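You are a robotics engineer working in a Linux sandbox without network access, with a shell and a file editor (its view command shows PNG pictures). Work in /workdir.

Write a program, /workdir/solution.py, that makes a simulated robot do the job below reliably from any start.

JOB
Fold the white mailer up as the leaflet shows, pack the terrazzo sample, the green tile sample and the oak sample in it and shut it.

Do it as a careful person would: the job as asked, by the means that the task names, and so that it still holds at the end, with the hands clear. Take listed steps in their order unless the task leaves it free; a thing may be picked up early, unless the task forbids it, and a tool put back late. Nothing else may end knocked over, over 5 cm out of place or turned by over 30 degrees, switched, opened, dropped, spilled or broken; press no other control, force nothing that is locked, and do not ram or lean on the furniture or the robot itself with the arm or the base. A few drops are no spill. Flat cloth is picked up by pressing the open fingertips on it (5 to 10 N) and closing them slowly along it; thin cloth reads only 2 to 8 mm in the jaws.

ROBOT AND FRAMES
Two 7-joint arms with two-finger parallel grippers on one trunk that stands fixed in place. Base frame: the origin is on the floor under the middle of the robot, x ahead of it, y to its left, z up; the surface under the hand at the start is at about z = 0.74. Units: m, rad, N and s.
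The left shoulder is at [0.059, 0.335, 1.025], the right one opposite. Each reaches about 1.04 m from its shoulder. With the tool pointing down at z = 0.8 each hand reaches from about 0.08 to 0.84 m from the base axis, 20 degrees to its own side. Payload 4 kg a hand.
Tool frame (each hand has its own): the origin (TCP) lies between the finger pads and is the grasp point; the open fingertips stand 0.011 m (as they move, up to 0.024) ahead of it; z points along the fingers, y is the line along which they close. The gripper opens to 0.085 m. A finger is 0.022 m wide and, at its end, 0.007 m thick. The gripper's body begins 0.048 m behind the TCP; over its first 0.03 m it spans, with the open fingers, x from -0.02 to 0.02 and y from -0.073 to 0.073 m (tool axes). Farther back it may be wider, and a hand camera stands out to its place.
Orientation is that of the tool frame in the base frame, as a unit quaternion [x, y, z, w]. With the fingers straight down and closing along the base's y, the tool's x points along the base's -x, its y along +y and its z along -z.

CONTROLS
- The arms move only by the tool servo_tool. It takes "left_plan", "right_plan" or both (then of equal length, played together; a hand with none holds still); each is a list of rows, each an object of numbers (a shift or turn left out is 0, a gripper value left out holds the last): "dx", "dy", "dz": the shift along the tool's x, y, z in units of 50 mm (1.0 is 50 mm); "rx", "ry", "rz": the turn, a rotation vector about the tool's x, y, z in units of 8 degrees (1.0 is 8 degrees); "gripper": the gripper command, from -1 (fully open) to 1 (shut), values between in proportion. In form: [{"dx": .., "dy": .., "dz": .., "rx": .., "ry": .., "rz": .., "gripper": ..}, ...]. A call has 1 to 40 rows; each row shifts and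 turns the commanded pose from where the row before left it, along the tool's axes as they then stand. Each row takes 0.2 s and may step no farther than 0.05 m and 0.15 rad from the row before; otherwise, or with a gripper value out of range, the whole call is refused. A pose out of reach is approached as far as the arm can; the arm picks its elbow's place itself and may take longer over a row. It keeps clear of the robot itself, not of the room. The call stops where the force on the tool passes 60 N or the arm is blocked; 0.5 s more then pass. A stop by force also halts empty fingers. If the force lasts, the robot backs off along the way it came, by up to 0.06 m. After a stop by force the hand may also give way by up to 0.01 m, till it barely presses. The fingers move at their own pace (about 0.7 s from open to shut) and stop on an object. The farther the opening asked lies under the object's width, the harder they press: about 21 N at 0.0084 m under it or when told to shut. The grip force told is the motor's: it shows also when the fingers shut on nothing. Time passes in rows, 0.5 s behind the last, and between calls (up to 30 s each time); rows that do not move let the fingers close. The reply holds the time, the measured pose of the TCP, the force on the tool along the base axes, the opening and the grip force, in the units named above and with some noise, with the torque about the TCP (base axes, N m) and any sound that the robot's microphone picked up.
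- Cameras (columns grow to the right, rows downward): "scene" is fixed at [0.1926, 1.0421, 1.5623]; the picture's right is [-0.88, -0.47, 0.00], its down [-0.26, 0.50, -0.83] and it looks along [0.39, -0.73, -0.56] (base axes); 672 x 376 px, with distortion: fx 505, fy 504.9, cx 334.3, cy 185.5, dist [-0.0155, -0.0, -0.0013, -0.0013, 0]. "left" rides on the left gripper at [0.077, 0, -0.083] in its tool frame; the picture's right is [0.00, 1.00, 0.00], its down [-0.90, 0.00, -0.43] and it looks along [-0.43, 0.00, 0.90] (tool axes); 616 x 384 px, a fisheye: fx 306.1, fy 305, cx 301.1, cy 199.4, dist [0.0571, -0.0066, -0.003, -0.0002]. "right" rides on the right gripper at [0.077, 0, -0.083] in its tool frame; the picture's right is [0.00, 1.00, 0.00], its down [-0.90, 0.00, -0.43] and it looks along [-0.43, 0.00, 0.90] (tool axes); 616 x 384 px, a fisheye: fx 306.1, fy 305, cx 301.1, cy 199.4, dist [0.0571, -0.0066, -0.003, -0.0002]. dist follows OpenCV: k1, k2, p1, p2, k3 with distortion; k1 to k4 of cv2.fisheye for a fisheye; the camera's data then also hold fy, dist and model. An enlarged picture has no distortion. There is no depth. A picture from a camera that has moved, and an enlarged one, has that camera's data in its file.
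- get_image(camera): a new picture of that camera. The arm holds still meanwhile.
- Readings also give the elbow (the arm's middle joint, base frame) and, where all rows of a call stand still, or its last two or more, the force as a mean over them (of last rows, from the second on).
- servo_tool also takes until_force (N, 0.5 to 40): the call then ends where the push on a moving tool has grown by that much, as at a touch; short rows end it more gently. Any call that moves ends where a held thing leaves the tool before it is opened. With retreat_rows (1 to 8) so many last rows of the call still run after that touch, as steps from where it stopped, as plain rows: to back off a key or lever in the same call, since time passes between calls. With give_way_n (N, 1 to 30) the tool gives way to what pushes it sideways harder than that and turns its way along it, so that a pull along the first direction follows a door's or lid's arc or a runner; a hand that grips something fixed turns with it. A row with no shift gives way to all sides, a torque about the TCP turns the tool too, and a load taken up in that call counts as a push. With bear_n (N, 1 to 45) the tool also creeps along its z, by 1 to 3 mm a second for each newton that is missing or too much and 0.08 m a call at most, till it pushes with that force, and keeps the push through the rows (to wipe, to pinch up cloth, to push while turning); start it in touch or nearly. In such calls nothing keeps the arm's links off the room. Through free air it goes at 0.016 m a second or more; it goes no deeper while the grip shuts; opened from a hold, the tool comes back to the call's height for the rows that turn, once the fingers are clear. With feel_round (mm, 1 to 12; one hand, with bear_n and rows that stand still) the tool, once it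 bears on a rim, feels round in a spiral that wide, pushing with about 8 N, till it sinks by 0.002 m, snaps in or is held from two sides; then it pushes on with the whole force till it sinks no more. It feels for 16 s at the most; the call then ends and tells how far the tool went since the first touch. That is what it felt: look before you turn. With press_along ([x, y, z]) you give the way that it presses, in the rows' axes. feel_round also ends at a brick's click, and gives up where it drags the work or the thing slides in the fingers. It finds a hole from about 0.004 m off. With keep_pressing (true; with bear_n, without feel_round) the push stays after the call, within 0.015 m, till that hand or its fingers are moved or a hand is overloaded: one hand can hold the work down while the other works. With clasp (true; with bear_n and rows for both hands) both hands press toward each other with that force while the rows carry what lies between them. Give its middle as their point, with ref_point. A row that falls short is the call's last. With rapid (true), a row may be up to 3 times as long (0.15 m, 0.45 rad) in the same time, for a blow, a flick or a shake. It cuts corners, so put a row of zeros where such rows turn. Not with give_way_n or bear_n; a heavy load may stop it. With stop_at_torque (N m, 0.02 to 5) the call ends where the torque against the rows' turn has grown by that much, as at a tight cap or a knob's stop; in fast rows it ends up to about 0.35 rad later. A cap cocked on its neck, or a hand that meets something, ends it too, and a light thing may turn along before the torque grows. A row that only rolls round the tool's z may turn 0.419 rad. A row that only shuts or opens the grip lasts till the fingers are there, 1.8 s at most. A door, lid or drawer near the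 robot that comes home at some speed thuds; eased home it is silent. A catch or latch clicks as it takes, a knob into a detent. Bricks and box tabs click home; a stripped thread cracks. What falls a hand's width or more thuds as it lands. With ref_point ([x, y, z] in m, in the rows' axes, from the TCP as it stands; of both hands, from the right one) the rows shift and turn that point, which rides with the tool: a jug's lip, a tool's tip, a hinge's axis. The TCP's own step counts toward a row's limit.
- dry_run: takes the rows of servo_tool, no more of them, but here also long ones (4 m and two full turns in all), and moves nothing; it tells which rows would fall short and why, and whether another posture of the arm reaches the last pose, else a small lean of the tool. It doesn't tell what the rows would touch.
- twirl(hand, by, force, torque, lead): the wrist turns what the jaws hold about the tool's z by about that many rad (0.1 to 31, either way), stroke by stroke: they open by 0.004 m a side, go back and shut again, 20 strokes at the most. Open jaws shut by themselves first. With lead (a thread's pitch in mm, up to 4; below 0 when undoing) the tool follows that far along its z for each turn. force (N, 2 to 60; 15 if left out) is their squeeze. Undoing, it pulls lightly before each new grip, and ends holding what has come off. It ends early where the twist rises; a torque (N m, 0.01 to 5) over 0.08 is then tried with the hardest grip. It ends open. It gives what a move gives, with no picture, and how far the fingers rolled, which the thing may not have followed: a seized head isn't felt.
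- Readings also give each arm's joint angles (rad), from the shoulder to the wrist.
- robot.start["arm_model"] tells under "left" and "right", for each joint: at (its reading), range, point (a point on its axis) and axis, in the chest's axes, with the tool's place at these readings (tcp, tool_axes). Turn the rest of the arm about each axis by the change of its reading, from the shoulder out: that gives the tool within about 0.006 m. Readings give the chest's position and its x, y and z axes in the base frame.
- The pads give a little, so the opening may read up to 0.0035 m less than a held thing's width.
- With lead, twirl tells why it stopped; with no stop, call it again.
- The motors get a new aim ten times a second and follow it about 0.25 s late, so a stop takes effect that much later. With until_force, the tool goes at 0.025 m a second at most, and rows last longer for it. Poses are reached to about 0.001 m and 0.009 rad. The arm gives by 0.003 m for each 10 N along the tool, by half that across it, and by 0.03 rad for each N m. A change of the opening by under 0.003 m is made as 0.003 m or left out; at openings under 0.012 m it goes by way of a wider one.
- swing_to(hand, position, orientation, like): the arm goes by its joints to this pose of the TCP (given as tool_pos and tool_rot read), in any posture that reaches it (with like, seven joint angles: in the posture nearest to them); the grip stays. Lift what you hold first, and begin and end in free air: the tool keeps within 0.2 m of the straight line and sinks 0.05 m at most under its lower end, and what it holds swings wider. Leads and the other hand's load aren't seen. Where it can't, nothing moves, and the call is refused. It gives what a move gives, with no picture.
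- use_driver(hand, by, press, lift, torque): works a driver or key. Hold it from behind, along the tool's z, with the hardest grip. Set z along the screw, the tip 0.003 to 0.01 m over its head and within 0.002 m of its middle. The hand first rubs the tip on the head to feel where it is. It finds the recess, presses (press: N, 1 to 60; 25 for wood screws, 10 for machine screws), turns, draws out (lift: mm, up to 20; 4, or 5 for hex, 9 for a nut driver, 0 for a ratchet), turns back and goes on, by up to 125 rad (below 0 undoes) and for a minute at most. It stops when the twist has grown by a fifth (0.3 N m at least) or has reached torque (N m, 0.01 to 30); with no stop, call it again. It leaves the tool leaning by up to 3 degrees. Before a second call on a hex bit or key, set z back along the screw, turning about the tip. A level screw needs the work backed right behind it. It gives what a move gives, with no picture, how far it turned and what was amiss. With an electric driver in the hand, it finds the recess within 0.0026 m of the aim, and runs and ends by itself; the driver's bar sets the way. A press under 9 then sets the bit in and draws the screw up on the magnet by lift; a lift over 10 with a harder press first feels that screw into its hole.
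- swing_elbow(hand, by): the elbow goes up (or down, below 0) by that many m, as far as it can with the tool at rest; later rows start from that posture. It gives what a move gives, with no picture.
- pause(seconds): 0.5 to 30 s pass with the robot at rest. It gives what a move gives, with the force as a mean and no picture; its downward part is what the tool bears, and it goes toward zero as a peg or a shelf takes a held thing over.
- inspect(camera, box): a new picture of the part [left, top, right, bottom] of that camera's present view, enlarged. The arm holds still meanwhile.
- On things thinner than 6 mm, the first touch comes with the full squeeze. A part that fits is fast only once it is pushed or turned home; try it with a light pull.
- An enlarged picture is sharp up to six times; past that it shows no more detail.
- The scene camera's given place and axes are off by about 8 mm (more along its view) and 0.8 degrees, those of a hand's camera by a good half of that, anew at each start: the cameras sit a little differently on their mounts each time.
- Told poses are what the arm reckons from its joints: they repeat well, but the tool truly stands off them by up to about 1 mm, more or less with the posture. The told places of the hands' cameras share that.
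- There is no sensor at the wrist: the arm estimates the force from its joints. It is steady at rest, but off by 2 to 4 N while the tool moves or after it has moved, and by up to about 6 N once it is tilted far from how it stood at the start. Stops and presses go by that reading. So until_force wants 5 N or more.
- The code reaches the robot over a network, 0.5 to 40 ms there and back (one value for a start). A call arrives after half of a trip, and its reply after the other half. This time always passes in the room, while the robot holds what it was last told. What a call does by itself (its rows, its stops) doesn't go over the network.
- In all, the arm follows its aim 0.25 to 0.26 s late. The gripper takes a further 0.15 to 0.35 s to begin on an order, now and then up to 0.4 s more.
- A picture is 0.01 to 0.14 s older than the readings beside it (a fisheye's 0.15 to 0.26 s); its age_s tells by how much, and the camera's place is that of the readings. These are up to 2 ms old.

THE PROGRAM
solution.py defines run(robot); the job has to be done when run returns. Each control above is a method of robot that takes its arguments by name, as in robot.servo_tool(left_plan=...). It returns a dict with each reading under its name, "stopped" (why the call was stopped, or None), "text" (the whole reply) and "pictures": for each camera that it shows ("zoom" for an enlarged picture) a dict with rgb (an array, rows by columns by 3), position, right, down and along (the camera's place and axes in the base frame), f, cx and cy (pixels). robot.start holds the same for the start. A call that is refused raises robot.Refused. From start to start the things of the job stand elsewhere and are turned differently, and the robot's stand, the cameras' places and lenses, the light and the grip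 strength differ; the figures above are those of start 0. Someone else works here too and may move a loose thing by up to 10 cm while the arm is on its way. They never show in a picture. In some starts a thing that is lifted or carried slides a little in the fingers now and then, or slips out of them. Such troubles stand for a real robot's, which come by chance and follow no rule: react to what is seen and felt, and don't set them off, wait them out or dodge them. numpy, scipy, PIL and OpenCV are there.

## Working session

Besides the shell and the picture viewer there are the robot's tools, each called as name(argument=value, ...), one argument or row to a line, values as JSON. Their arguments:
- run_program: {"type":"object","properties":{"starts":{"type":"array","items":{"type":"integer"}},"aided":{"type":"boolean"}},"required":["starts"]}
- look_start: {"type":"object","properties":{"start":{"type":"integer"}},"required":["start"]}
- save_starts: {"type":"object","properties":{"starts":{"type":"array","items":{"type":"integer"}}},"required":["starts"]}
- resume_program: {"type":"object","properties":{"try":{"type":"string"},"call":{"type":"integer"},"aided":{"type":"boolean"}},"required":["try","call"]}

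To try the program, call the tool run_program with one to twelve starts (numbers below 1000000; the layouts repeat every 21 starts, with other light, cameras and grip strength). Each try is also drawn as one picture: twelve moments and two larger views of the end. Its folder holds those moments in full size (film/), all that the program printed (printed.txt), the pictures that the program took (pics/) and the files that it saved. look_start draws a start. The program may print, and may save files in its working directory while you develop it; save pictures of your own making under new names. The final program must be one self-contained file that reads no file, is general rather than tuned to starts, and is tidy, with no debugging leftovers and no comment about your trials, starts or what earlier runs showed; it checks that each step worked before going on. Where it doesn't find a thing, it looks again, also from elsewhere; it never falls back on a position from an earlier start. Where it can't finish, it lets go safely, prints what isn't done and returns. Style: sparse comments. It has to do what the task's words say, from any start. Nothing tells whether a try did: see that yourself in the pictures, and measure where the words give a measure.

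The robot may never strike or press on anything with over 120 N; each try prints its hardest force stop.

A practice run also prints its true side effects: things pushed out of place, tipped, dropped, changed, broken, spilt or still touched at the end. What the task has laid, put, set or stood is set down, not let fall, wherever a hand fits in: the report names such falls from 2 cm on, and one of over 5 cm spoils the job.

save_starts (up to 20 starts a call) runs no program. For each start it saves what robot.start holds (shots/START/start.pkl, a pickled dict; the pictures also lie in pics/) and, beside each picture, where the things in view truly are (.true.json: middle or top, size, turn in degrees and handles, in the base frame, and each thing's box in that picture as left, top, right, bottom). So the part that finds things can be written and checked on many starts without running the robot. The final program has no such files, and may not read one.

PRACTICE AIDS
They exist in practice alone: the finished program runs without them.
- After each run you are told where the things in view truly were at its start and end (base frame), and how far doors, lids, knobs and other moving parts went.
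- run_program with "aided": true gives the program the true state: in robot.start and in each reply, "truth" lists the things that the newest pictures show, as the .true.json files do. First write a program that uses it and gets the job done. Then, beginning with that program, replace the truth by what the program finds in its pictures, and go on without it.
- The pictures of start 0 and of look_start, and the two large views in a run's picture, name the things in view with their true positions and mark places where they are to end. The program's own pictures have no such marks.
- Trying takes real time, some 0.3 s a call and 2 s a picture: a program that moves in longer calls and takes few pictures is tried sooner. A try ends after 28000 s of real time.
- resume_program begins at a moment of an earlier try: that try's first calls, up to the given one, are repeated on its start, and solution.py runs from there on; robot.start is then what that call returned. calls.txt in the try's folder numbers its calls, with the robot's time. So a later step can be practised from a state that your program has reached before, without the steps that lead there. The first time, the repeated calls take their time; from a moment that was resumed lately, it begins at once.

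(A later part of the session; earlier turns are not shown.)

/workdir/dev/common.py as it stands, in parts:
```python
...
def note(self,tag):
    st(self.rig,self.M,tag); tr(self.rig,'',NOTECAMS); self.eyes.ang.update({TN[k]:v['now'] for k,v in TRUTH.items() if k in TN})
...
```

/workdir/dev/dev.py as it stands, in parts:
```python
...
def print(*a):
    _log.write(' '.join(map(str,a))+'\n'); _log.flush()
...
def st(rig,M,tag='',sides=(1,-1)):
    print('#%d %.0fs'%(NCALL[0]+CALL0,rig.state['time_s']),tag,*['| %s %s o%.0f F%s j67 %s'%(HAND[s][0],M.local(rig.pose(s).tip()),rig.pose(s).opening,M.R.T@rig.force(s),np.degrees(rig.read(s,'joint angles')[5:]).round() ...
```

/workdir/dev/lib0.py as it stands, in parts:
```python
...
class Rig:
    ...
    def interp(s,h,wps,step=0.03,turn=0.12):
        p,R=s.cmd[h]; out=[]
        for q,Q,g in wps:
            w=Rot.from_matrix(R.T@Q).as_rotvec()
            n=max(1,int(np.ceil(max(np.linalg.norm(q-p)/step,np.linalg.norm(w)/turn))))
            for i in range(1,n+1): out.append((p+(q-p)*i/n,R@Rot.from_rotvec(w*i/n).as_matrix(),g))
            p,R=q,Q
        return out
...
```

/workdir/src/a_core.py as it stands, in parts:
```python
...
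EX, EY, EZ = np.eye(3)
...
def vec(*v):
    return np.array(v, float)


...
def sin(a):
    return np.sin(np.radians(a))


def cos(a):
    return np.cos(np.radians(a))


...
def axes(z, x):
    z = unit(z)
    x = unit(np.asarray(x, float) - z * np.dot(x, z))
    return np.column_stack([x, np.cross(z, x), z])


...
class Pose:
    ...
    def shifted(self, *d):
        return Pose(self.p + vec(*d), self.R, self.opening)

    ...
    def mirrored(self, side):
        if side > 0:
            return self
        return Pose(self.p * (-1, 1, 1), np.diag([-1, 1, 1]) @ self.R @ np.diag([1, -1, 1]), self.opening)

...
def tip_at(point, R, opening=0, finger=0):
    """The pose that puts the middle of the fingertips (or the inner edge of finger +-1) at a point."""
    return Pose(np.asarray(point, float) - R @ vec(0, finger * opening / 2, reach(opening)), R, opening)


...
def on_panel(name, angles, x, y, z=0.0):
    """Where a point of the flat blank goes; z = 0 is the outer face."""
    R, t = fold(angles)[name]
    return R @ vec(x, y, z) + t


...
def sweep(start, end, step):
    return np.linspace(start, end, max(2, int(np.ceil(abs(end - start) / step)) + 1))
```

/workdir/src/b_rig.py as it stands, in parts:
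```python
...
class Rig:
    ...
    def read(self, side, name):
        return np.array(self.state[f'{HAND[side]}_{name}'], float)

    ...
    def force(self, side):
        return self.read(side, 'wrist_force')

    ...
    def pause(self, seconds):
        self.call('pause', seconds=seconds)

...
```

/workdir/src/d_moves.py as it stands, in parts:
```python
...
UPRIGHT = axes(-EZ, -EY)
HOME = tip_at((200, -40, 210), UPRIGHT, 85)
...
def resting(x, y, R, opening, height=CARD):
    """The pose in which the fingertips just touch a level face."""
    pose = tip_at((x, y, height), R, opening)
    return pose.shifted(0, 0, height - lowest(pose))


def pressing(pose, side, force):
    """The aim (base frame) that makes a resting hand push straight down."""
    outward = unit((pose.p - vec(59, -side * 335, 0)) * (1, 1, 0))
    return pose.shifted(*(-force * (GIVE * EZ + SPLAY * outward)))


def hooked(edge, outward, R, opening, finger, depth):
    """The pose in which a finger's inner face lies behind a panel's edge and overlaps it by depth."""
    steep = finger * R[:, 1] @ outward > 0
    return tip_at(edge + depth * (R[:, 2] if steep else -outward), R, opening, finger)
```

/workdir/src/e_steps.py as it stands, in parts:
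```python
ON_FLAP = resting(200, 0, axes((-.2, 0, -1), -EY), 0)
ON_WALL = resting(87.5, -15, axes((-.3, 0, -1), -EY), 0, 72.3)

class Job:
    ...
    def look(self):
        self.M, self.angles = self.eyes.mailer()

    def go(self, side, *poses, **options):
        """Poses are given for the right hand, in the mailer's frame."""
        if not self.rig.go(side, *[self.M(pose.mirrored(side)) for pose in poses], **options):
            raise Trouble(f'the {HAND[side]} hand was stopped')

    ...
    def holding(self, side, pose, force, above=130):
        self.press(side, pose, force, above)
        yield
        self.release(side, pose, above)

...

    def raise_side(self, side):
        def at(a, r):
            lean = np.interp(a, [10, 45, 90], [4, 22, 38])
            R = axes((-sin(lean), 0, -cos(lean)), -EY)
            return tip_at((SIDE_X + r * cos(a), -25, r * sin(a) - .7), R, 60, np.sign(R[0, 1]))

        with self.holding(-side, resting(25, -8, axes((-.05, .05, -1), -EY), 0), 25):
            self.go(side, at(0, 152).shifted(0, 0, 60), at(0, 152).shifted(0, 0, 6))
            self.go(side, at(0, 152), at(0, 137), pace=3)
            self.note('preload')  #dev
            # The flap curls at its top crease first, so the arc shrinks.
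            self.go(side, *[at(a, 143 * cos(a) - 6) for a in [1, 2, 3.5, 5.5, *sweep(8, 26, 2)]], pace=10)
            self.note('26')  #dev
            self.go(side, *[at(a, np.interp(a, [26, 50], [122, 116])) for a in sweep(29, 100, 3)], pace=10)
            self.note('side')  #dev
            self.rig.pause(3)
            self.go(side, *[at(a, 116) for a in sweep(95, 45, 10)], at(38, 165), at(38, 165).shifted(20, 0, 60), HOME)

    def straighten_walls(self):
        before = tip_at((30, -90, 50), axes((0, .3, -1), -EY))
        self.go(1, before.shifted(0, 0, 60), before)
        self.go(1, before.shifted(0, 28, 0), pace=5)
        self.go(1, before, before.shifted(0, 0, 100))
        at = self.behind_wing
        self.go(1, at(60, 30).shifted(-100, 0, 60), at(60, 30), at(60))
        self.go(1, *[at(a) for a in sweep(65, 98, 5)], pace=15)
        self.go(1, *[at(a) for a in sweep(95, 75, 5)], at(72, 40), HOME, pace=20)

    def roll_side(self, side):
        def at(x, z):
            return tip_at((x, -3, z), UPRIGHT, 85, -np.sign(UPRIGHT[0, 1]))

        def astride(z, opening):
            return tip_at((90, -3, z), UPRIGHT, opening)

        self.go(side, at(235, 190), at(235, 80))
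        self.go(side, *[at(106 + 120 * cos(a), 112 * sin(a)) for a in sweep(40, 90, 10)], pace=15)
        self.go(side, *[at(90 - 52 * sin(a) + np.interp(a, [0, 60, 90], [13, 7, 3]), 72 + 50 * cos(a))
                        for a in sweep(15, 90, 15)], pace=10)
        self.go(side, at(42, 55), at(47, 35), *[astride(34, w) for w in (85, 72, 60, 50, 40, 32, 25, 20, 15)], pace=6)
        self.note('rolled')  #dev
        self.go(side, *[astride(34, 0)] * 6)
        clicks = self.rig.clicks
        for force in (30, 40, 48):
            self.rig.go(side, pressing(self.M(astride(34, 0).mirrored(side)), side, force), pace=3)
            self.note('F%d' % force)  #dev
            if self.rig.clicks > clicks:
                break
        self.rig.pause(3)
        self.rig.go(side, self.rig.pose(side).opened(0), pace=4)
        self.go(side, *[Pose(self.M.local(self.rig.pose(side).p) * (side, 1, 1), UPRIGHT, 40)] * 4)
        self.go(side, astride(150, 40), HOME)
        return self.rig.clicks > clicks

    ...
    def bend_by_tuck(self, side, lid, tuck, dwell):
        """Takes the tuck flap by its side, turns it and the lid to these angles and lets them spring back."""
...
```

```bash
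cd /workdir; cat dev/x4.py; cat dev/x1.py; dev/l; ls runs; ls start0/pics
```

```text
def side1(rig,M,s):
    H=hold(rig,M,-s,resting(25,-8,axes((-.05,.05,-1),(0,-1,0)),0),25); cam=(HAND[s],'scene')
    def go(*P,**k): rig.go(s,*[M(p.mirrored(s)) for p in P],**k)
    def at(a,r):
        lean=np.interp(a,[0,10,45,90],[4,4,22,38])
        R=axes((-sin(lean),0,-cos(lean)),-EY); f=int(np.sign(R[0,1]))
        return tip_at((93.3+r*cos(a),-25,r*sin(a)-.7),R,np.interp(a,[30,60],[70,40]) if 0 else 60,f)
    def arc(top): return [at(a,np.interp(a,[0,15,25,45],[137,137,136,131])) for a in [1,2,3.5,5.5]+list(range(8,top+1,3))]
    go(at(0,152).shifted(0,0,60),at(0,152).shifted(0,0,6)); go(at(0,152),at(0,137),pace=3); st(rig,M,'preload',(s,))
    go(*arc(29),pace=10); st(rig,M,'29',(s,)); tr(rig,'',cam)
    go(at(29,160),at(3,153)); tr(rig,'rest',cam)
    go(at(0,152),at(0,137),pace=3); st(rig,M,'preload',(s,))
    go(*arc(95),pace=10); st(rig,M,'95',(s,)); tr(rig,'',cam)
    rig.pause(3)
    go(*[at(a,131) for a in range(90,40,-10)],at(42,165),at(42,165).shifted(20,0,60),HOME)
    unhold(rig,M,-s,H)
def side2(rig,M,s):
    H=hold(rig,M,-s,resting(200,0,axes((-.2,0,-1),(0,-1,0)),0),30); cam=(HAND[s],'scene')
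    def go(*P,**k): rig.go(s,*[M(p.mirrored(s)) for p in P],**k)
    f=-int(np.sign(UPRIGHT[0,1]))
    def at(x,z,w=85): return tip_at((x,-3,z),UPRIGHT,w,f)
    go(at(235,190),at(235,80))
    go(*[at(93+13+120*cos(a),120*sin(a)) for a in range(40,91,10)],pace=15); st(rig,M,'up',(s,)); tr(rig,'',cam)
    go(*[at(90-52*sin(a)+np.interp(a,[0,60,90],[13,7,3]),72+50*cos(a)) for a in range(15,91,15)],pace=10); st(rig,M,'level',(s,)); tr(rig,'',cam)
    go(at(42,55),at(47,35),pace=6); st(rig,M,'down',(s,)); tr(rig,'',cam)
    P=tip_at((90,-3,35),UPRIGHT,85)
    for w in (60,40,25,15,0):
        go(tip_at((90,-3,32),UPRIGHT,w),pace=5); go(rig.aim[s] and tip_at((90,-3,32),UPRIGHT,w)); st(rig,M,'w%d grip %s'%(w,rig.read(s,'grip_force')),(s,)); tr(rig,'',cam)
    rig.pause(3)
    go(tip_at((90,-3,32),UPRIGHT,30)); go(tip_at((90,-3,32),UPRIGHT,60)); tr(rig,'open',cam)
    go(tip_at((90,-3,150),UPRIGHT,60),HOME)
    unhold(rig,M,-s,H)
def run(robot):
    rig=Rig(robot); M,_=survey(rig)
    side1(rig,M,1); M,_=survey(rig)
    side2(rig,M,1); M,_=survey(rig)
def slide(rig,A,B):
    mid=A.yaw+wrap(B.yaw-A.yaw)/2; R0=turn(EZ,-mid)
    P={s:resting(*(R0@vec(0,-s*100,0))[:2],R0@axes(-EZ,EX),0) for s in HAND}
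    rig.move({s:[A(P[s].shifted(0,-0,150)),A(P[s].shifted(0,0,6))] for s in HAND})
    st(rig,A,'pre'); rig.move({s:[A(pressing(P[s],14))] for s in HAND},pace=4); st(rig,A,'press')
    way=[Place(A.x+(B.x-A.x)*t,A.y+(B.y-A.y)*t,A.yaw+wrap(B.yaw-A.yaw)*t,A.z) for t in np.linspace(0,1,12)[1:]]
    rig.move({s:[W(pressing(P[s],14)) for W in way] for s in HAND},pace=12); st(rig,B,'slid')
    rig.move({s:[B(P[s].shifted(0,0,5)),B(P[s].shifted(0,0,150))] for s in HAND})
def home(rig,M,sides=(1,-1)):
    rig.move({s:[M(HOME.mirrored(s))] for s in sides})
def survey(rig,tag=''):
    tr(rig,tag,('left','right')); return true_state()
def hold(rig,M,s,pose,force):
    pose=pose.mirrored(s)
    rig.go(s,M(pose.shifted(0,0,130)),M(pose.shifted(0,0,6))); st(rig,M,'pre',(s,)); rig.go(s,M(pressing(pose,force)),pace=5); st(rig,M,'held',(s,)); return pose
def unhold(rig,M,s,pose):
    rig.go(s,M(pose.shifted(0,0,4)),pace=6); rig.go(s,M(pose.shifted(0,0,130)),M(HOME.mirrored(s)))
def front(rig,M):
    H=hold(rig,M,-1,resting(20,30,axes((-.2,0,-1),(0,1,0)),0),30)
    R=axes((-.3,sin(25),-cos(25)),(-1,0,0))
    def at(a,out=0):
        u=vec(0,-cos(a),sin(a)); return M(hooked(on_panel('front',{'front':a},55,-120.3)+out*u,u,R,40,-1,12))
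    rig.go(1,at(0,8).shifted(0,0,100),at(0,8)); st(rig,M,'hook')
    rig.go(1,*[at(a,-4) for a in (0,10,20,30)],pace=5); st(rig,M,'30'); tr(rig,'',('right',))
    rig.go(1,*[at(a) for a in range(40,153,7)],pace=8); st(rig,M,'145'); tr(rig,'',('right',))
    rig.pause(8)
    rig.go(1,*[at(a) for a in range(145,70,-10)],at(72).shifted(0,0,70),M(HOME),pace=20)
    unhold(rig,M,-1,H)
def back1(rig,M):
    H=hold(rig,M,-1,resting(20,-20,axes((0,.08,-1),(0,-1,0)),60),35)
    n=unit((20.5,59.5,0)); R=axes(-EZ*cos(6)-n*sin(6),np.cross(n,EZ)); f=int(np.sign(R[:,1]@n))
    def at(a,out):
        return M(tip_at(on_panel('back',{'back':a},*(vec(105,205.1,0)+out*n)[:2])+(0,0,1),R,85,f))
    rig.go(1,at(0,6).shifted(-60,-60,70),at(0,6).shifted(0,0,25),at(0,6).shifted(0,0,6)); rig.go(1,at(0,6),pace=3); st(rig,M,'down')
    rig.go(1,at(0,-9),pace=3); st(rig,M,'preload')
    rig.go(1,*[at(a,-9) for a in range(3,37,3)],pace=10); st(rig,M,'36'); tr(rig,'',('right',))
    rig.go(1,at(36,10),at(25,14),at(3,8)); tr(rig,'released',('right',))
    def at2(a,out=0):
        u=vec(0,cos(a),sin(a)); return M(hooked(on_panel('back',{'back':a},105,205.1)+out*u,u,R,85,f,20))
    rig.go(1,*[at2(a,-5) for a in range(10,96,5)],pace=15); st(rig,M,'95'); tr(rig,'',('right',))
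    rig.go(1,*[at2(a,0) for a in range(90,40,-10)],at2(40,20),at2(40,20).shifted(0,-70,20),M(HOME))
    unhold(rig,M,-1,H)
def back2(rig,M):
    H=hold(rig,M,-1,resting(148,-24,axes((-.38,.15,-1),(1,0,0)),26),20)
    R=axes((-.25,-.2,-1),EX); f=int(np.sign(R[1,1]))
    def at(a,out=0):
        u=vec(0,cos(a),sin(a)); return M(hooked(on_panel('back',{'back':a},103,210)+out*u,u,R,85,f,25))
    rig.go(1,at(35,12).shifted(0,-70,20),at(35,12))
    rig.go(1,*[at(a,-4) for a in range(40,151,5)],pace=15); st(rig,M,'150'); tr(rig,'',('right','scene'))
    rig.pause(8)
    rig.go(1,*[at(a) for a in range(145,70,-10)],at(72).shifted(0,-100,0),M(HOME),pace=25)
    unhold(rig,M,-1,H)
def run(robot):
    rig=Rig(robot); M,_=survey(rig)
    B=Place(497,0,-90,740); slide(rig,M,B); home(rig,B); M,_=survey(rig,'slid')
    front(rig,M); M,_=survey(rig,'front')
    back1(rig,M); M,_=survey(rig,'back1')
    back2(rig,M); M,_=survey(rig,'back2')
#253 look T: back=86 front=89 beL=86 feL=89 feR=89 innerR=97 wingR=1 outerR=90 topR=82 [0.506, -0.005, 0.741] -84.0 0
#257 357s preload | r [27.3 -7.8  2.9] o0 F[ 4.2 -3.3 25.9] j67 [ 57 107] | l [-204.3  -24.2    2.4] o62 F[-6.7 -0.9  0.9] j67 [ 34 120]
#260  T: back=88 front=88 lid=4 beR=89 feR=89 innerR=97 outerR=90 topR=82 [0.506, -0.004, 0.741] -84.0 0
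#261 361s 26 | r [27.3 -7.8  2.9] o0 F[ 4.2 -3.2 26. ] j67 [ 57 107] | l [-176.7  -24.2   62.3] o62 F[-6.  -3.   8.1] j67 [ 37 127]
#264  T: back=88 front=88 feL=89 innerL=43 topL=11 beR=89 feR=89 innerR=97 outerR=90 topR=82 [0.506, -0.005, 0.741] -84.0 0
#265 366s side | r [27.3 -7.7  2.9] o0 F[ 4.  -3.2 25.9] j67 [ 57 107] | l [-49.6 -24.2 132.4] o60 F[-3.5 -4.3  2.7] j67 [ 24 134]
#268  T: back=88 front=88 beL=86 feL=89 lid=4 beR=89 feR=89 innerR=97 outerR=90 topR=82 [0.506, -0.004, 0.741] -84.0 0
#275 look T: back=88 front=89 beL=86 feL=89 innerL=20 topL=-1 beR=89 feR=89 innerR=97 wingR=1 outerR=90 topR=82 [0.506, -0.004, 0.741] -84.0 0
#281 395s rolled | r [ 89.9 -14.4  72.1] o0 F[ 2.1 -0.9 13.2] j67 [ 54 123] | l [-89.3  -2.5  33.2] o14 F[ 0.8 -2.2  1.4] j67 [ 53 111]
#284  T: back=88 front=88 beL=86 feL=89 topL=-1 beR=90 feR=90 innerR=97 wingR=1 outerR=90 topR=83 [0.509, -0.006, 0.741] -86.0 0
#286 399s F30 | r [ 89.9 -14.4  72.1] o0 F[ 1.9 -0.4 12.7] j67 [ 54 123] | l [-88.8  -1.2  31.1] o3 F[-1.  -0.1 27.8] j67 [ 52 111]
#289  T: back=88 front=91 beL=86 feL=88 topL=-1 beR=90 feR=90 innerR=97 wingR=1 outerR=90 topR=83 [0.509, -0.006, 0.741] -86.0 0
#290 400s F40 | r [ 89.9 -14.4  72.1] o0 F[ 1.9 -0.2 12.7] j67 [ 54 123] | l [-88.7  -1.2  27.8] o3 F[ 0.4  1.3 30.7] j67 [ 51 110]
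#293  T: back=88 front=91 beL=86 feL=88 topL=-1 beR=90 innerR=97 wingR=1 outerR=90 topR=83 [0.509, -0.006, 0.741] -86.0 0
#294 400s F48 | r [ 89.9 -14.3  72.1] o0 F[ 1.6 -0.3 12.7] j67 [ 54 123] | l [-88.9  -1.3  23.6] o3 F[ 0.3 -0.1 31.2] j67 [ 50 109]
#297  T: back=89 front=91 beL=86 feL=88 topL=-1 beR=90 innerR=97 wingR=1 outerR=90 topR=83 [0.509, -0.006, 0.741] -86.0 0
click False
#304 look T: back=88 front=91 feL=88 lid=3 beR=90 innerR=97 wingR=1 outerR=90 topR=83 tuck=-1 [0.509, -0.006, 0.741] -86.0 0
#307 419s bent | r [ 88.3 -14.3  72.1] o0 F[ 1.7 -0.5 13.1] j67 [ 54 123] | l [-51.4 150.1 161.7] o3 F[-2.4 -4.4  7.3] j67 [77 64]
#310  T: back=84 front=91 beL=86 feL=88 lid=-38 beR=90 innerR=97 wingR=1 outerR=90 topR=83 tuck=-2 [0.509, -0.005, 0.741] -86.0 0
#318 look T: back=89 front=91 beL=86 feL=88 innerL=20 topL=-1 beR=90 innerR=97 wingR=1 outerR=90 topR=83 [0.509, -0.005, 0.741] -86.0 0
   !! call 320 servo_tool None ['right hand out of reach, approached as far as the arm can: row 16 (row 16: joint 4 at its end (1 is at the shoulder); short by 0.011 m and 0.07 rad)']
   !! call 321 servo_tool stopped in row 12 (right hand): the held thing left the tool; the commanded pose is now the measured one []
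grip 51.5 3.6
   !! call 324 servo_tool None ['right hand out of reach, approached as far as the arm can: row 3 (row 3: joint 4 at its end (1 is at the shoulder); short by 0.007 m and 0.07 rad)']
003_start9
004_start9
005_start9
006_start9
007_start9
008_start9
009_start9
010_start9
011_start9
012_start9
013_start8
014_start8
015_start8
016_start8
017_start8
018_start8
019_start8
020_start8
021_start8
022_start8
023_start8
024_start8
025_start8
026_start8
027_start8
028_start8
000_left.json
000_left.png
000_right.json
000_right.png
000_scene.json
000_scene.png
```

View /workdir/start0/pics/000_scene.png

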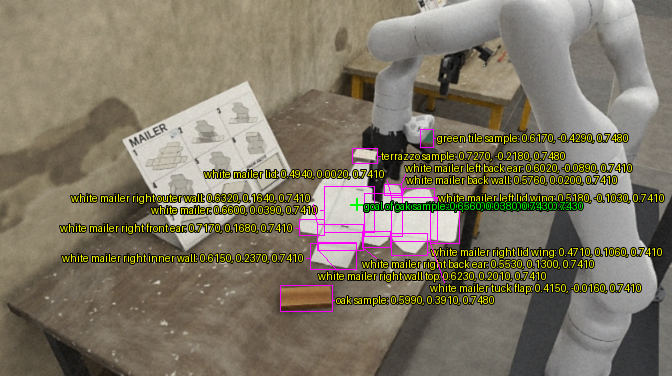

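```bash
cd /workdir; python3 - <<'P'
s=open('src/e_steps.py').read()
i=s.index('    def raise_side(self, side):'); j=s.index('    def straighten_walls(self):')
new='''    def curl_side(self, side):
        """Bends the inner wall up by friction on its edge, so that a finger fits under it."""
        def at(a, out):
            lean = np.interp(a, [15, 60], [4, 25])
            R = axes((-sin(lean), 0, -cos(lean)), -EY)
            return tip_at((169.1 + (67.4 + out) * cos(a), -25, (67.4 + out) * sin(a) - .7), R, 60, np.sign(R[0, 1]))

        self.go(side, at(0, 9).shifted(0, 0, 60), at(0, 9).shifted(0, 0, 6))
        self.go(side, at(0, 9), at(0, -5), pace=3)
        self.note('preload')  #dev
        self.go(side, *[at(a, np.interp(a, [20, 50], [-5, -4])) for a in [2, 4, 7, *sweep(11, 68, 4)]], pace=10)
        self.note('curled')  #dev
        self.rig.pause(2)
        self.go(side, *[at(a, -3) for a in sweep(62, 34, 7)], at(30, 25), at(30, 25).shifted(0, 0, 80))

    def raise_side(self, side):
        R = axes((-sin(42), 0, -cos(42)), -EY)
        outer, top, inner = (self.angles[part, side] for part in ('outer', 'top', 'inner'))

        def at(a, out=0):
            angles = {('outer', 1): a, ('top', 1): top, ('inner', 1): inner}
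            outward = vec(cos(a + top + inner), 0, sin(a + top + inner))
            edge = on_panel(('inner', 1), angles, 236.5 + out, -20)
            return hooked(edge, outward, R, 70, np.sign(R[0, 1]), np.interp(a - outer, [0, 20], [16, 24]))

        self.go(side, at(outer, 25).shifted(0, 0, 50), at(outer, 25).shifted(0, 0, -9), at(outer, 3))
        self.note('hook')  #dev
        self.go(side, *[at(a, -2) for a in sweep(outer, 30, 4)], pace=10)
        self.note('30')  #dev
        self.go(side, *[at(a) for a in sweep(34, 96, 4)], pace=10)
        self.note('side')  #dev
        self.rig.pause(3)
        self.go(side, *[at(a) for a in sweep(90, 35, 10)], at(28, 45), at(28, 45).shifted(20, 0, 60), HOME)

'''
s=s[:i]+new+s[j:]
s=s.replace("ON_WALL = ","ON_BASE = resting(25, -8, axes((-.05, .05, -1), -EY), 0)\nON_WALL = ",1)
open('src/e_steps.py','w').write(s)
P
cat > dev/x10.py <<'P'
def run(robot):
    J=Job(robot); J.look(); rig=J.rig
    with J.holding(1,ON_BASE,25):
        J.curl_side(-1); J.look()
        J.raise_side(-1)
    J.look()
    with J.holding(1,ON_WALL,15):
        print('click',J.roll_side(-1)); J.look()
        J.bend_by_tuck(-1,-45,0,4)
    J.look()
P
dev/b x10.py 250
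```

```text
(no output)
```

resume_program(
  try="runs/026_start8",
  call=250,
  aided=true,
)

```text
start 8: the program ran to its end; ended at 445 s after 81 calls; force stops 0; side effects: none; picture: runs/029_start8/film.png
truly, at the start (base frame, m): white mailer middle [0.545, 0.001, 0.741], turned -82.0 degrees; terrazzo sample middle [0.824, -0.17, 0.748], turned 51.0 degrees; white mailer inside top [0.549, 0.001, 0.743], turned -82.0 degrees; green tile sample middle [0.622, -0.301, 0.748], turned 170.0 degrees; oak sample middle [0.793, 0.312, 0.748], turned 171.0 degrees; white mailer right inner wall middle [0.575, -0.2, 0.741], turned to -0.0 degrees (shut 90.0, open 0.0); white mailer right wall top middle [0.569, -0.163, 0.741], turned to -0.0 degrees (shut 90.0, open 0.0); white mailer right front ear middle [0.478, -0.123, 0.741], turned to -0.0 degrees (shut 90.0, open 0.0); white mailer right outer wall middle [0.564, -0.126, 0.741], turned to -0.0 degrees (shut 90.0, open 0.0); white mailer left front ear middle [0.445, 0.1, 0.741], turned to -0.0 degrees (shut 90.0, open 0.0); white mailer left inner wall middle [0.516, 0.201, 0.741], turned to -0.0 degrees (shut 90.0, open 0.0); white mailer left wall top middle [0.521, 0.165, 0.741], turned to -0.0 degrees (shut 90.0, open 0.0); white mailer left outer wall middle [0.526, 0.127, 0.741], turned to -0.0 degrees (shut 90.0, open 0.0); white mailer right back ear middle [0.645, -0.098, 0.741], turned to 0.0 degrees (shut 90.0, open 0.0); white mailer front wall middle [0.46, -0.012, 0.741], turned to -0.0 degrees (shut 90.0, open 0.0); white mailer left back ear middle [0.612, 0.124, 0.741], turned to 0.0 degrees (shut 90.0, open 0.0)
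truly, at the end (base frame, m): white mailer middle [0.508, -0.002, 0.741], turned -86.0 degrees; terrazzo sample middle [0.824, -0.17, 0.748], turned 51.0 degrees; white mailer inside top [0.512, -0.002, 0.743], turned -86.0 degrees; green tile sample middle [0.622, -0.301, 0.748], turned 170.0 degrees; oak sample middle [0.793, 0.312, 0.748], turned 171.0 degrees; white mailer right lid wing middle [0.587, -0.104, 0.857], turned to 1.4 degrees (shut 90.0, open 0.0); white mailer left wall top middle [0.498, 0.134, 0.799], turned to 35.5 degrees (shut 90.0, open 0.0); white mailer left lid wing middle [0.572, 0.11, 0.856], turned to 0.0 degrees (shut 90.0, open 0.0); white mailer left inner wall middle [0.5, 0.102, 0.813], turned to 74.6 degrees (shut 90.0, open 0.0); white mailer right wall top middle [0.515, -0.092, 0.811], turned to 83.5 degrees (shut 90.0, open 0.0); white mailer left outer wall middle [0.499, 0.112, 0.769], turned to 51.2 degrees (shut 90.0, open 0.0); white mailer right outer wall middle [0.515, -0.096, 0.776], turned to 89.6 degrees (shut 90.0, open 0.0); white mailer left front ear middle [0.472, 0.086, 0.775], turned to 88.3 degrees (shut 90.0, open 0.0); white mailer right inner wall middle [0.515, -0.089, 0.778], turned to 95.9 degrees (shut 90.0, open 0.0); white mailer right back ear middle [0.545, -0.09, 0.775], turned to 89.4 degrees (shut 90.0, open 0.0); white mailer left back ear middle [0.531, 0.091, 0.775], turned to 86.5 degrees (shut 90.0, open 0.0)
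truly, parts that move: white mailer right inner wall turns from 90 (shut) to 0 (open) degrees: -0 at the start, -0 to 97 on the way, 95.9 at the end; white mailer right wall top turns from 90 (shut) to 0 (open) degrees: -0 at the start, -0 to 83.5 on the way, 83.5 at the end; white mailer right front ear turns from 90 (shut) to 0 (open) degrees: -0 at the start, -0 to 90 on the way, 89.4 at the end; white mailer right outer wall turns from 90 (shut) to 0 (open) degrees: -0 at the start, -0 to 90.4 on the way, 89.6 at the end; white mailer left front ear turns from 90 (shut) to 0 (open) degrees: -0 at the start, -0 to 90.1 on the way, 88.3 at the end; white mailer left inner wall turns from 90 (shut) to 0 (open) degrees: -0 at the start, -0 to 131.6 on the way, 74.6 at the end; white mailer left wall top turns from 90 (shut) to 0 (open) degrees: -0 at the start, -0.3 to 65.3 on the way, 35.5 at the end; white mailer left outer wall turns from 90 (shut) to 0 (open) degrees: -0 at the start, -0 to 90.5 on the way, 51.2 at the end
```

```bash
cd /workdir; dev/l
```

```text
#253 look T: back=86 front=89 beL=86 feL=89 feR=89 innerR=97 wingR=1 outerR=90 topR=82 [0.506, -0.005, 0.741] -84.0 0
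#257 357s preload | r [27.  -8.4  2.9] o0 F[ 3.4 -4.1 25.6] j67 [ 57 107] | l [-204.4  -24.7    2.4] o61 F[-4.1 -2.2  4.7] j67 [ 34 120]
#260  T: back=88 front=88 lid=4 beR=89 feR=89 innerR=97 outerR=90 topR=82 [0.506, -0.004, 0.741] -84.0 0
#261 361s curled | r [27.  -8.3  2.9] o0 F[ 3.2 -4.2 25.7] j67 [ 57 107] | l [-166.1  -24.8   73.5] o62 F[-2.9 -3.6  6.9] j67 [ 30 135]
#264  T: back=88 front=88 feL=89 innerL=67 topL=6 beR=89 feR=89 innerR=97 outerR=90 topR=82 [0.506, -0.004, 0.741] -84.0 0
#269 look T: back=88 front=88 beL=86 feL=89 innerL=34 lid=4 beR=89 feR=89 innerR=97 outerR=90 topR=82 [0.506, -0.004, 0.741] -84.0 0
#270 368s hook | r [27.6 -8.4  2.9] o0 F[ 3.5 -3.2 26.2] j67 [ 57 107] | l [-186.6  -19.8   58.4] o71 F[-4.2 -3.3  1.9] j67 [ 25 154]
#273  T: back=88 front=88 feL=89 innerL=36 topL=2 beR=89 feR=89 innerR=97 outerR=90 topR=82 [0.506, -0.005, 0.741] -85.0 0
#274 371s 30 | r [27.6 -8.4  2.9] o0 F[ 3.8 -3.  25.8] j67 [ 57 107] | l [-147.2  -20.1  102.7] o71 F[-3.1 -4.6  2.7] j67 [ 26 148]
#277  T: back=88 front=88 feL=89 innerL=54 topL=7 beR=89 feR=89 innerR=97 outerR=90 topR=82 [0.506, -0.005, 0.741] -85.0 0
#278 375s side | r [27.6 -8.3  2.9] o0 F[ 5.2 -2.  26.3] j67 [ 56 107] | l [-29.9 -18.7 133.6] o71 F[-6.5 -4.   3.9] j67 [ 21 136]
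#281  T: back=88 front=88 innerL=62 topL=9 lid=4 beR=89 feR=89 innerR=97 outerR=90 topR=82 [0.506, -0.005, 0.741] -85.0 0
#288 look T: front=88 feL=89 innerL=35 outerL=40 topL=1 feR=89 innerR=97 wingR=1 outerR=90 topR=82 [0.506, -0.004, 0.741] -85.0 0
#294 404s rolled | r [ 87.3 -13.7  71.9] o0 F[-1.7 -0.6 15. ] j67 [ 53 123] | l [-87.2  -3.   35.4] o18 F[ 3.2 -3.4  3.2] j67 [ 55 111]
#297  T: back=89 front=89 beL=90 feL=90 innerL=132 outerL=90 topL=34 beR=89 feR=89 innerR=96 wingR=1 outerR=90 topR=83 [0.508, -0.002, 0.742] -85.0 0
#299 408s F30 | r [ 87.3 -13.7  71.9] o0 F[-1.9 -0.  14.3] j67 [ 53 123] | l [-91.5  -2.4  33.9] o9 F[-2.2 -4.6 33.3] j67 [ 54 110]
#302  T: back=88 front=89 beL=90 feL=90 innerL=120 outerL=90 topL=59 beR=89 feR=89 innerR=96 wingR=1 outerR=90 topR=83 [0.508, -0.002, 0.741] -86.0 0
#303 408s F40 | r [ 87.3 -13.7  71.9] o0 F[-2.  -0.1 14.4] j67 [ 53 123] | l [-91.4  -2.   30.8] o10 F[-2.2 -4.  36.7] j67 [ 53 109]
#306  T: back=88 front=89 beL=90 feL=90 innerL=119 outerL=90 topL=60 beR=89 feR=89 innerR=96 wingR=1 outerR=90 topR=83 [0.508, -0.002, 0.741] -86.0 0
#307 409s F48 | r [ 87.3 -13.6  71.9] o0 F[-2.  -0.  14.4] j67 [ 53 123] | l [-91.3  -1.5  26.7] o10 F[-1.3 -1.3 37.1] j67 [ 52 109]
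#310  T: back=88 front=89 beL=90 feL=90 innerL=118 outerL=90 topL=61 beR=89 feR=89 innerR=96 wingR=1 outerR=90 topR=83 [0.508, -0.002, 0.741] -86.0 0
click False
#317 look T: back=88 front=89 lid=3 beR=89 feR=89 innerR=96 wingR=1 outerR=90 topR=83 tuck=-1 [0.508, -0.002, 0.742] -86.0 1
#320 428s bent | r [ 90.  -14.2  72.2] o0 F[-1.   0.2 15.1] j67 [ 53 123] | l [-52.9 149.6 162.6] o3 F[-5.2 -5.   5.9] j67 [75 63]
#323  T: back=83 front=89 beL=86 lid=-37 beR=89 feR=89 innerR=96 wingR=1 outerR=90 topR=84 tuck=-3 [0.508, -0.002, 0.741] -86.0 0
#331 look T: back=88 front=89 beL=86 feL=88 innerL=75 outerL=51 topL=36 beR=89 feR=89 innerR=96 wingR=1 outerR=90 topR=84 [0.508, -0.002, 0.741] -86.0 0
```

```bash
cd /workdir; python3 - <<'P'
s=open('src/e_steps.py').read()
i=s.index('    def roll_side(self, side):'); j=s.index('        clicks = self.rig.clicks')
new='''    def roll_side(self, side):
        def at(x, z, opening=36):
            return tip_at((x, -3, z), UPRIGHT, opening, -np.sign(UPRIGHT[0, 1]))

        def astride(z, opening):
            return tip_at((90, -3, z), UPRIGHT, opening)

        self.go(side, at(235, 190), at(235, 60))
        self.go(side, at(200, 55), at(160, 78), at(125, 92), at(100, 96), pace=12)
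        self.note('upright')  #dev
        self.go(side, at(85, 94), at(74, 86), at(76, 80), pace=5)
        self.note('over')  #dev
        # The narrow strip between the two walls only takes its fold under a push from straight above.
        self.go(side, at(88, 77), pace=3)
        self.rig.go(side, pressing(self.M(at(88, 72).mirrored(side)), side, 25), pace=3)
        self.note('ridge')  #dev
        self.rig.pause(4)
        self.go(side, at(88, 73), at(76, 70), at(66, 64), at(61, 55), pace=4)
        self.note('55')  #dev
        self.go(side, at(61, 45), *[at(97 - w, np.interp(w, [12, 36], [33, 45]), w) for w in sweep(33, 12, 3)], pace=3)
        self.note('rolled')  #dev
        self.go(side, *[astride(34, 0)] * 6)
        self.note('pinched')  #dev
'''
s=s[:i]+new+s[j:]
open('src/e_steps.py','w').write(s)
P
cat > dev/x10.py <<'P'
def run(robot):
    J=Job(robot); J.look(); rig=J.rig
    with J.holding(1,ON_WALL,15):
        print('click',J.roll_side(-1)); J.look()
        J.bend_by_tuck(-1,-45,0,4)
    J.look()
P
dev/b x10.py 288; dev/p 4 400 6 9 12 15 7 10 13 16
```

```text
(no output)
```

View /workdir/tmp/a.png

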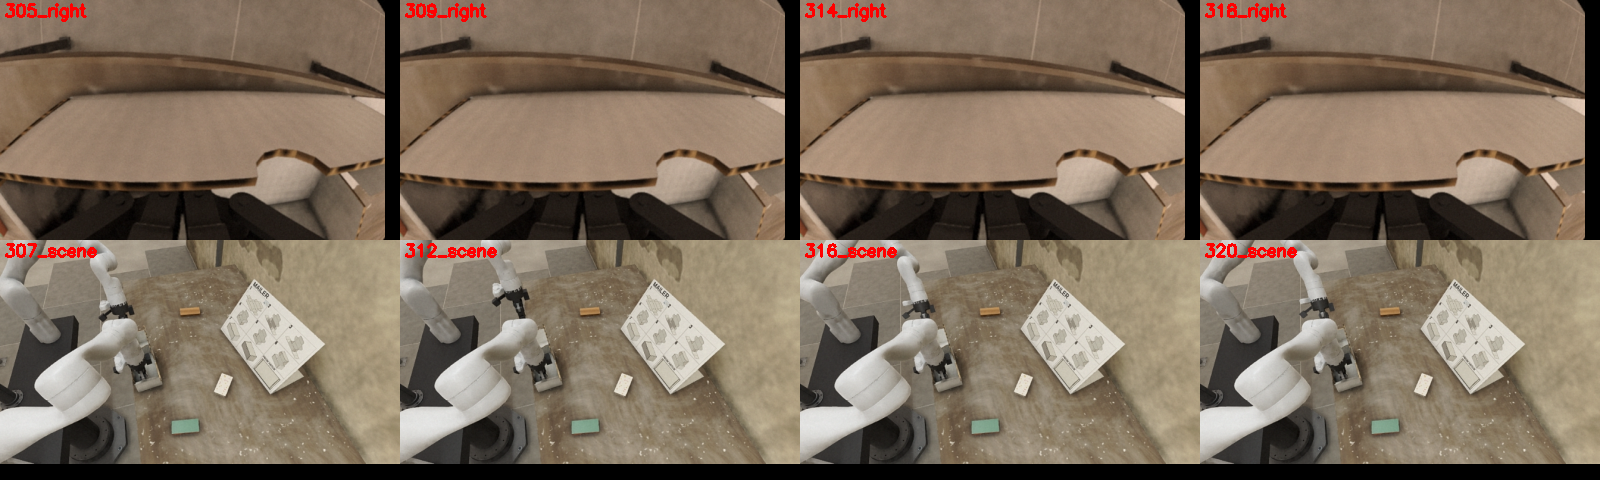

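resume_program(
  try="runs/029_start8",
  call=288,
  aided=true,
)

```text
start 8: the program ran to its end; ended at 454 s after 65 calls; force stops 0; side effects: none; picture: runs/030_start8/film.png
truly, at the start (base frame, m): white mailer middle [0.545, 0.001, 0.741], turned -82.0 degrees; terrazzo sample middle [0.824, -0.17, 0.748], turned 51.0 degrees; white mailer inside top [0.549, 0.001, 0.743], turned -82.0 degrees; green tile sample middle [0.622, -0.301, 0.748], turned 170.0 degrees; oak sample middle [0.793, 0.312, 0.748], turned 171.0 degrees; white mailer right inner wall middle [0.575, -0.2, 0.741], turned to -0.0 degrees (shut 90.0, open 0.0); white mailer right wall top middle [0.569, -0.163, 0.741], turned to -0.0 degrees (shut 90.0, open 0.0); white mailer right front ear middle [0.478, -0.123, 0.741], turned to -0.0 degrees (shut 90.0, open 0.0); white mailer right outer wall middle [0.564, -0.126, 0.741], turned to -0.0 degrees (shut 90.0, open 0.0); white mailer left front ear middle [0.445, 0.1, 0.741], turned to -0.0 degrees (shut 90.0, open 0.0); white mailer left inner wall middle [0.516, 0.201, 0.741], turned to -0.0 degrees (shut 90.0, open 0.0); white mailer left wall top middle [0.521, 0.165, 0.741], turned to -0.0 degrees (shut 90.0, open 0.0); white mailer left outer wall middle [0.526, 0.127, 0.741], turned to -0.0 degrees (shut 90.0, open 0.0); white mailer right back ear middle [0.645, -0.098, 0.741], turned to 0.0 degrees (shut 90.0, open 0.0); white mailer front wall middle [0.46, -0.012, 0.741], turned to -0.0 degrees (shut 90.0, open 0.0); white mailer left back ear middle [0.612, 0.124, 0.741], turned to 0.0 degrees (shut 90.0, open 0.0)
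truly, at the end (base frame, m): white mailer middle [0.51, -0.005, 0.741], turned -87.0 degrees; terrazzo sample middle [0.824, -0.17, 0.748], turned 51.0 degrees; white mailer inside top [0.514, -0.005, 0.743], turned -87.0 degrees; green tile sample middle [0.622, -0.301, 0.748], turned 170.0 degrees; oak sample middle [0.793, 0.312, 0.748], turned 171.0 degrees; white mailer right lid wing middle [0.586, -0.109, 0.856], turned to 1.3 degrees (shut 90.0, open 0.0); white mailer left wall top middle [0.503, 0.131, 0.799], turned to 37.2 degrees (shut 90.0, open 0.0); white mailer left lid wing middle [0.575, 0.106, 0.856], turned to 0.0 degrees (shut 90.0, open 0.0); white mailer left inner wall middle [0.505, 0.1, 0.813], turned to 71.9 degrees (shut 90.0, open 0.0); white mailer right wall top middle [0.515, -0.095, 0.811], turned to 84.6 degrees (shut 90.0, open 0.0); white mailer left outer wall middle [0.504, 0.11, 0.769], turned to 51.1 degrees (shut 90.0, open 0.0); white mailer left front ear middle [0.476, 0.084, 0.775], turned to 88.3 degrees (shut 90.0, open 0.0); white mailer right outer wall middle [0.515, -0.099, 0.776], turned to 89.6 degrees (shut 90.0, open 0.0); white mailer right inner wall middle [0.515, -0.091, 0.778], turned to 94.7 degrees (shut 90.0, open 0.0); white mailer left back ear middle [0.535, 0.088, 0.775], turned to 86.5 degrees (shut 90.0, open 0.0); white mailer right back ear middle [0.544, -0.094, 0.775], turned to 89.4 degrees (shut 90.0, open 0.0)
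truly, parts that move: white mailer right inner wall turns from 90 (shut) to 0 (open) degrees: -0 at the start, -0 to 97 on the way, 94.7 at the end; white mailer right wall top turns from 90 (shut) to 0 (open) degrees: -0 at the start, -0 to 84.6 on the way, 84.6 at the end; white mailer right front ear turns from 90 (shut) to 0 (open) degrees: -0 at the start, -0 to 90 on the way, 89.4 at the end; white mailer right outer wall turns from 90 (shut) to 0 (open) degrees: -0 at the start, -0 to 90.4 on the way, 89.6 at the end; white mailer left front ear turns from 90 (shut) to 0 (open) degrees: -0 at the start, -0 to 90.1 on the way, 88.3 at the end; white mailer left inner wall turns from 90 (shut) to 0 (open) degrees: -0 at the start, -0 to 126.2 on the way, 71.9 at the end; white mailer left wall top turns from 90 (shut) to 0 (open) degrees: -0 at the start, -0.3 to 68.2 on the way, 37.2 at the end; white mailer left outer wall turns from 90 (shut) to 0 (open) degrees: -0 at the start, -0 to 90.4 on the way, 51.1 at the end
```

```bash
cd /workdir; dev/l
```

```text
#291 look T: back=88 front=88 feL=89 innerL=35 outerL=40 topL=1 beR=89 feR=89 innerR=97 wingR=1 outerR=90 topR=82 [0.506, -0.004, 0.741] -85.0 0
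#295 396s upright | r [ 87.3 -15.7  72.7] o0 F[ 0.2 -1.8 11.8] j67 [ 53 123] | l [-118.2   -3.5   96. ] o36 F[ 0.5 -1.   3. ] j67 [ 60 115]
#298  T: back=88 front=88 beL=88 feL=89 innerL=43 outerL=80 topL=4 beR=90 feR=90 innerR=97 wingR=1 outerR=90 topR=82 [0.506, -0.004, 0.741] -85.0 0
#299 398s over | r [ 87.4 -15.7  72.7] o0 F[ 0.1 -1.6 11.7] j67 [ 53 123] | l [-92.7  -3.1  80.7] o36 F[ 0.8 -2.3  5.2] j67 [ 59 113]
#302  T: back=88 front=88 beL=90 feL=90 innerL=73 outerL=90 topL=12 feR=90 innerR=97 wingR=1 outerR=90 topR=82 [0.506, -0.004, 0.741] -85.0 0
#304 402s ridge | r [ 87.4 -15.7  72.8] o0 F[-0.1 -1.6 11.8] j67 [ 53 123] | l [-100.    -3.1   67.7] o39 F[ 8.   0.2 19.1] j67 [ 55 112]
#307  T: back=88 front=88 beL=88 feL=88 innerL=110 outerL=80 topL=12 feR=89 innerR=97 wingR=1 outerR=90 topR=82 [0.506, -0.004, 0.741] -85.0 0
#309 410s 55 | r [ 89.  -15.4  72.7] o0 F[ 1.7 -1.4 11.9] j67 [ 53 123] | l [-82.7   1.7  61.1] o37 F[-7.5  0.1 12.8] j67 [ 55 110]
#312  T: back=89 front=89 beL=89 feL=89 innerL=114 outerL=82 topL=8 feR=90 innerR=96 wingR=1 outerR=90 topR=83 [0.511, -0.007, 0.741] -88.0 0
#313 413s rolled | r [ 88.2 -15.5  72.5] o0 F[ 0.7 -1.4 11.2] j67 [ 53 123] | l [-85.   -0.7  38.1] o13 F[8.  1.7 6.6] j67 [ 53 110]
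#316  T: back=88 front=89 beL=90 feL=90 innerL=126 outerL=90 topL=46 beR=90 feR=90 innerR=95 wingR=1 outerR=90 topR=84 [0.511, -0.007, 0.741] -88.0 0
#317 415s pinched | r [ 87.8 -15.3  72.5] o0 F[ 0.2 -1.1 11.2] j67 [ 53 123] | l [-87.9  -3.2  35.3] o10 F[ 2.8 -0.8  6.2] j67 [ 55 111]
#320  T: back=88 front=89 beL=90 feL=90 innerL=122 outerL=90 topL=58 beR=90 feR=90 innerR=95 wingR=1 outerR=90 topR=84 [0.51, -0.005, 0.741] -87.0 0
#321 417s F30 | r [ 88.  -15.4  72.6] o0 F[ 0.2 -0.4 10.8] j67 [ 53 123] | l [-88.1  -3.1  34.6] o10 F[ 0.8 -3.2 34.8] j67 [ 53 110]
#324  T: back=88 front=89 beL=90 feL=90 innerL=120 outerL=90 topL=60 beR=89 feR=90 innerR=95 wingR=1 outerR=90 topR=84 [0.51, -0.005, 0.741] -87.0 0
#325 418s F40 | r [ 88.1 -15.4  72.6] o0 F[ 0.4 -0.4 10.6] j67 [ 53 123] | l [-88.1  -3.1  29.8] o10 F[ 0.5 -0.6 35.4] j67 [ 52 109]
#328  T: back=88 front=89 beL=90 feL=90 innerL=119 outerL=90 topL=61 beR=89 feR=89 innerR=95 wingR=1 outerR=90 topR=84 [0.51, -0.005, 0.741] -87.0 0
#329 419s F48 | r [ 88.1 -15.4  72.6] o0 F[ 0.2 -0.4 10.7] j67 [ 53 123] | l [-88.1  -3.1  25.2] o10 F[ 0.5  0.8 35.5] j67 [ 52 109]
#332  T: back=88 front=89 beL=90 feL=90 innerL=118 outerL=90 topL=62 beR=89 feR=89 innerR=95 wingR=1 outerR=90 topR=84 [0.51, -0.005, 0.741] -87.0 0
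click False
#339 look T: back=88 front=89 lid=4 beR=89 feR=89 innerR=95 wingR=1 outerR=90 topR=85 [0.51, -0.005, 0.741] -87.0 0
#342 439s bent | r [ 87.5 -15.7  72.5] o0 F[ 0.  -0.9 11.3] j67 [ 53 123] | l [-52.2 148.5 161.7] o3 F[-4.9 -4.2  6.5] j67 [77 62]
#345  T: back=86 front=89 beL=86 lid=-40 beR=89 feR=89 innerR=95 wingR=1 outerR=90 topR=85 tuck=-2 [0.51, -0.005, 0.741] -87.0 0
#353 look T: back=89 front=89 beL=86 feL=88 innerL=72 outerL=51 topL=37 beR=89 feR=89 innerR=95 wingR=1 outerR=90 topR=85 [0.51, -0.005, 0.741] -87.0 0
```

```bash
cd /workdir; cat > dev/x10.py <<'P'
def roll2(self, side):
    R=axes((0,1,-1),-EY)
    def at(x, z, opening=85):
        return tip_at((x, 30, z+7), R, opening, -np.sign(R[0, 1]))
    def astride(z, opening, x=90):
        return tip_at((x, 32, z), R, opening)
    self.go(side, at(235, 190).shifted(0,-40,0), at(235, 60).shifted(0,-40,0))
    self.go(side, *[at(x,z).shifted(0,-40,0) for x,z in ((200,55),(160,78),(125,98),(100,108),(75,108),(55,95),(46,78))], pace=12)
    self.note('level')
    self.go(side, at(44,62,55).shifted(0,-25,0), at(47,48,52).shifted(0,-10,0), at(52,36,46), pace=6)
    self.note('down')
    self.go(side, *[astride(38, w, 97-w/2) for w in sweep(43, 13, 3)], pace=3)
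    self.note('rolled')
    clicks=self.rig.clicks
    for z in (30,24,18,12,6,0,-5):
        self.go(side, astride(z,13,91), pace=3); st(self.rig,self.M,'z%d'%z)
        if self.rig.clicks>clicks or self.rig.force(side)[2]>32: break
    self.note('pressed')
    self.go(side, *[astride(z,0,91)]*5); self.note('shut')
    self.rig.pause(3)
    self.go(side, astride(30,0,90), *[astride(30,40,90)]*4, astride(150,40).shifted(0,-50,0), HOME)
    return self.rig.clicks>clicks
def run(robot):
    J=Job(robot); J.look(); rig=J.rig
    with J.holding(1,ON_WALL,15):
        print('click',roll2(J,-1)); J.look()
P
dev/b x10.py 288
```

```text
(no output)
```

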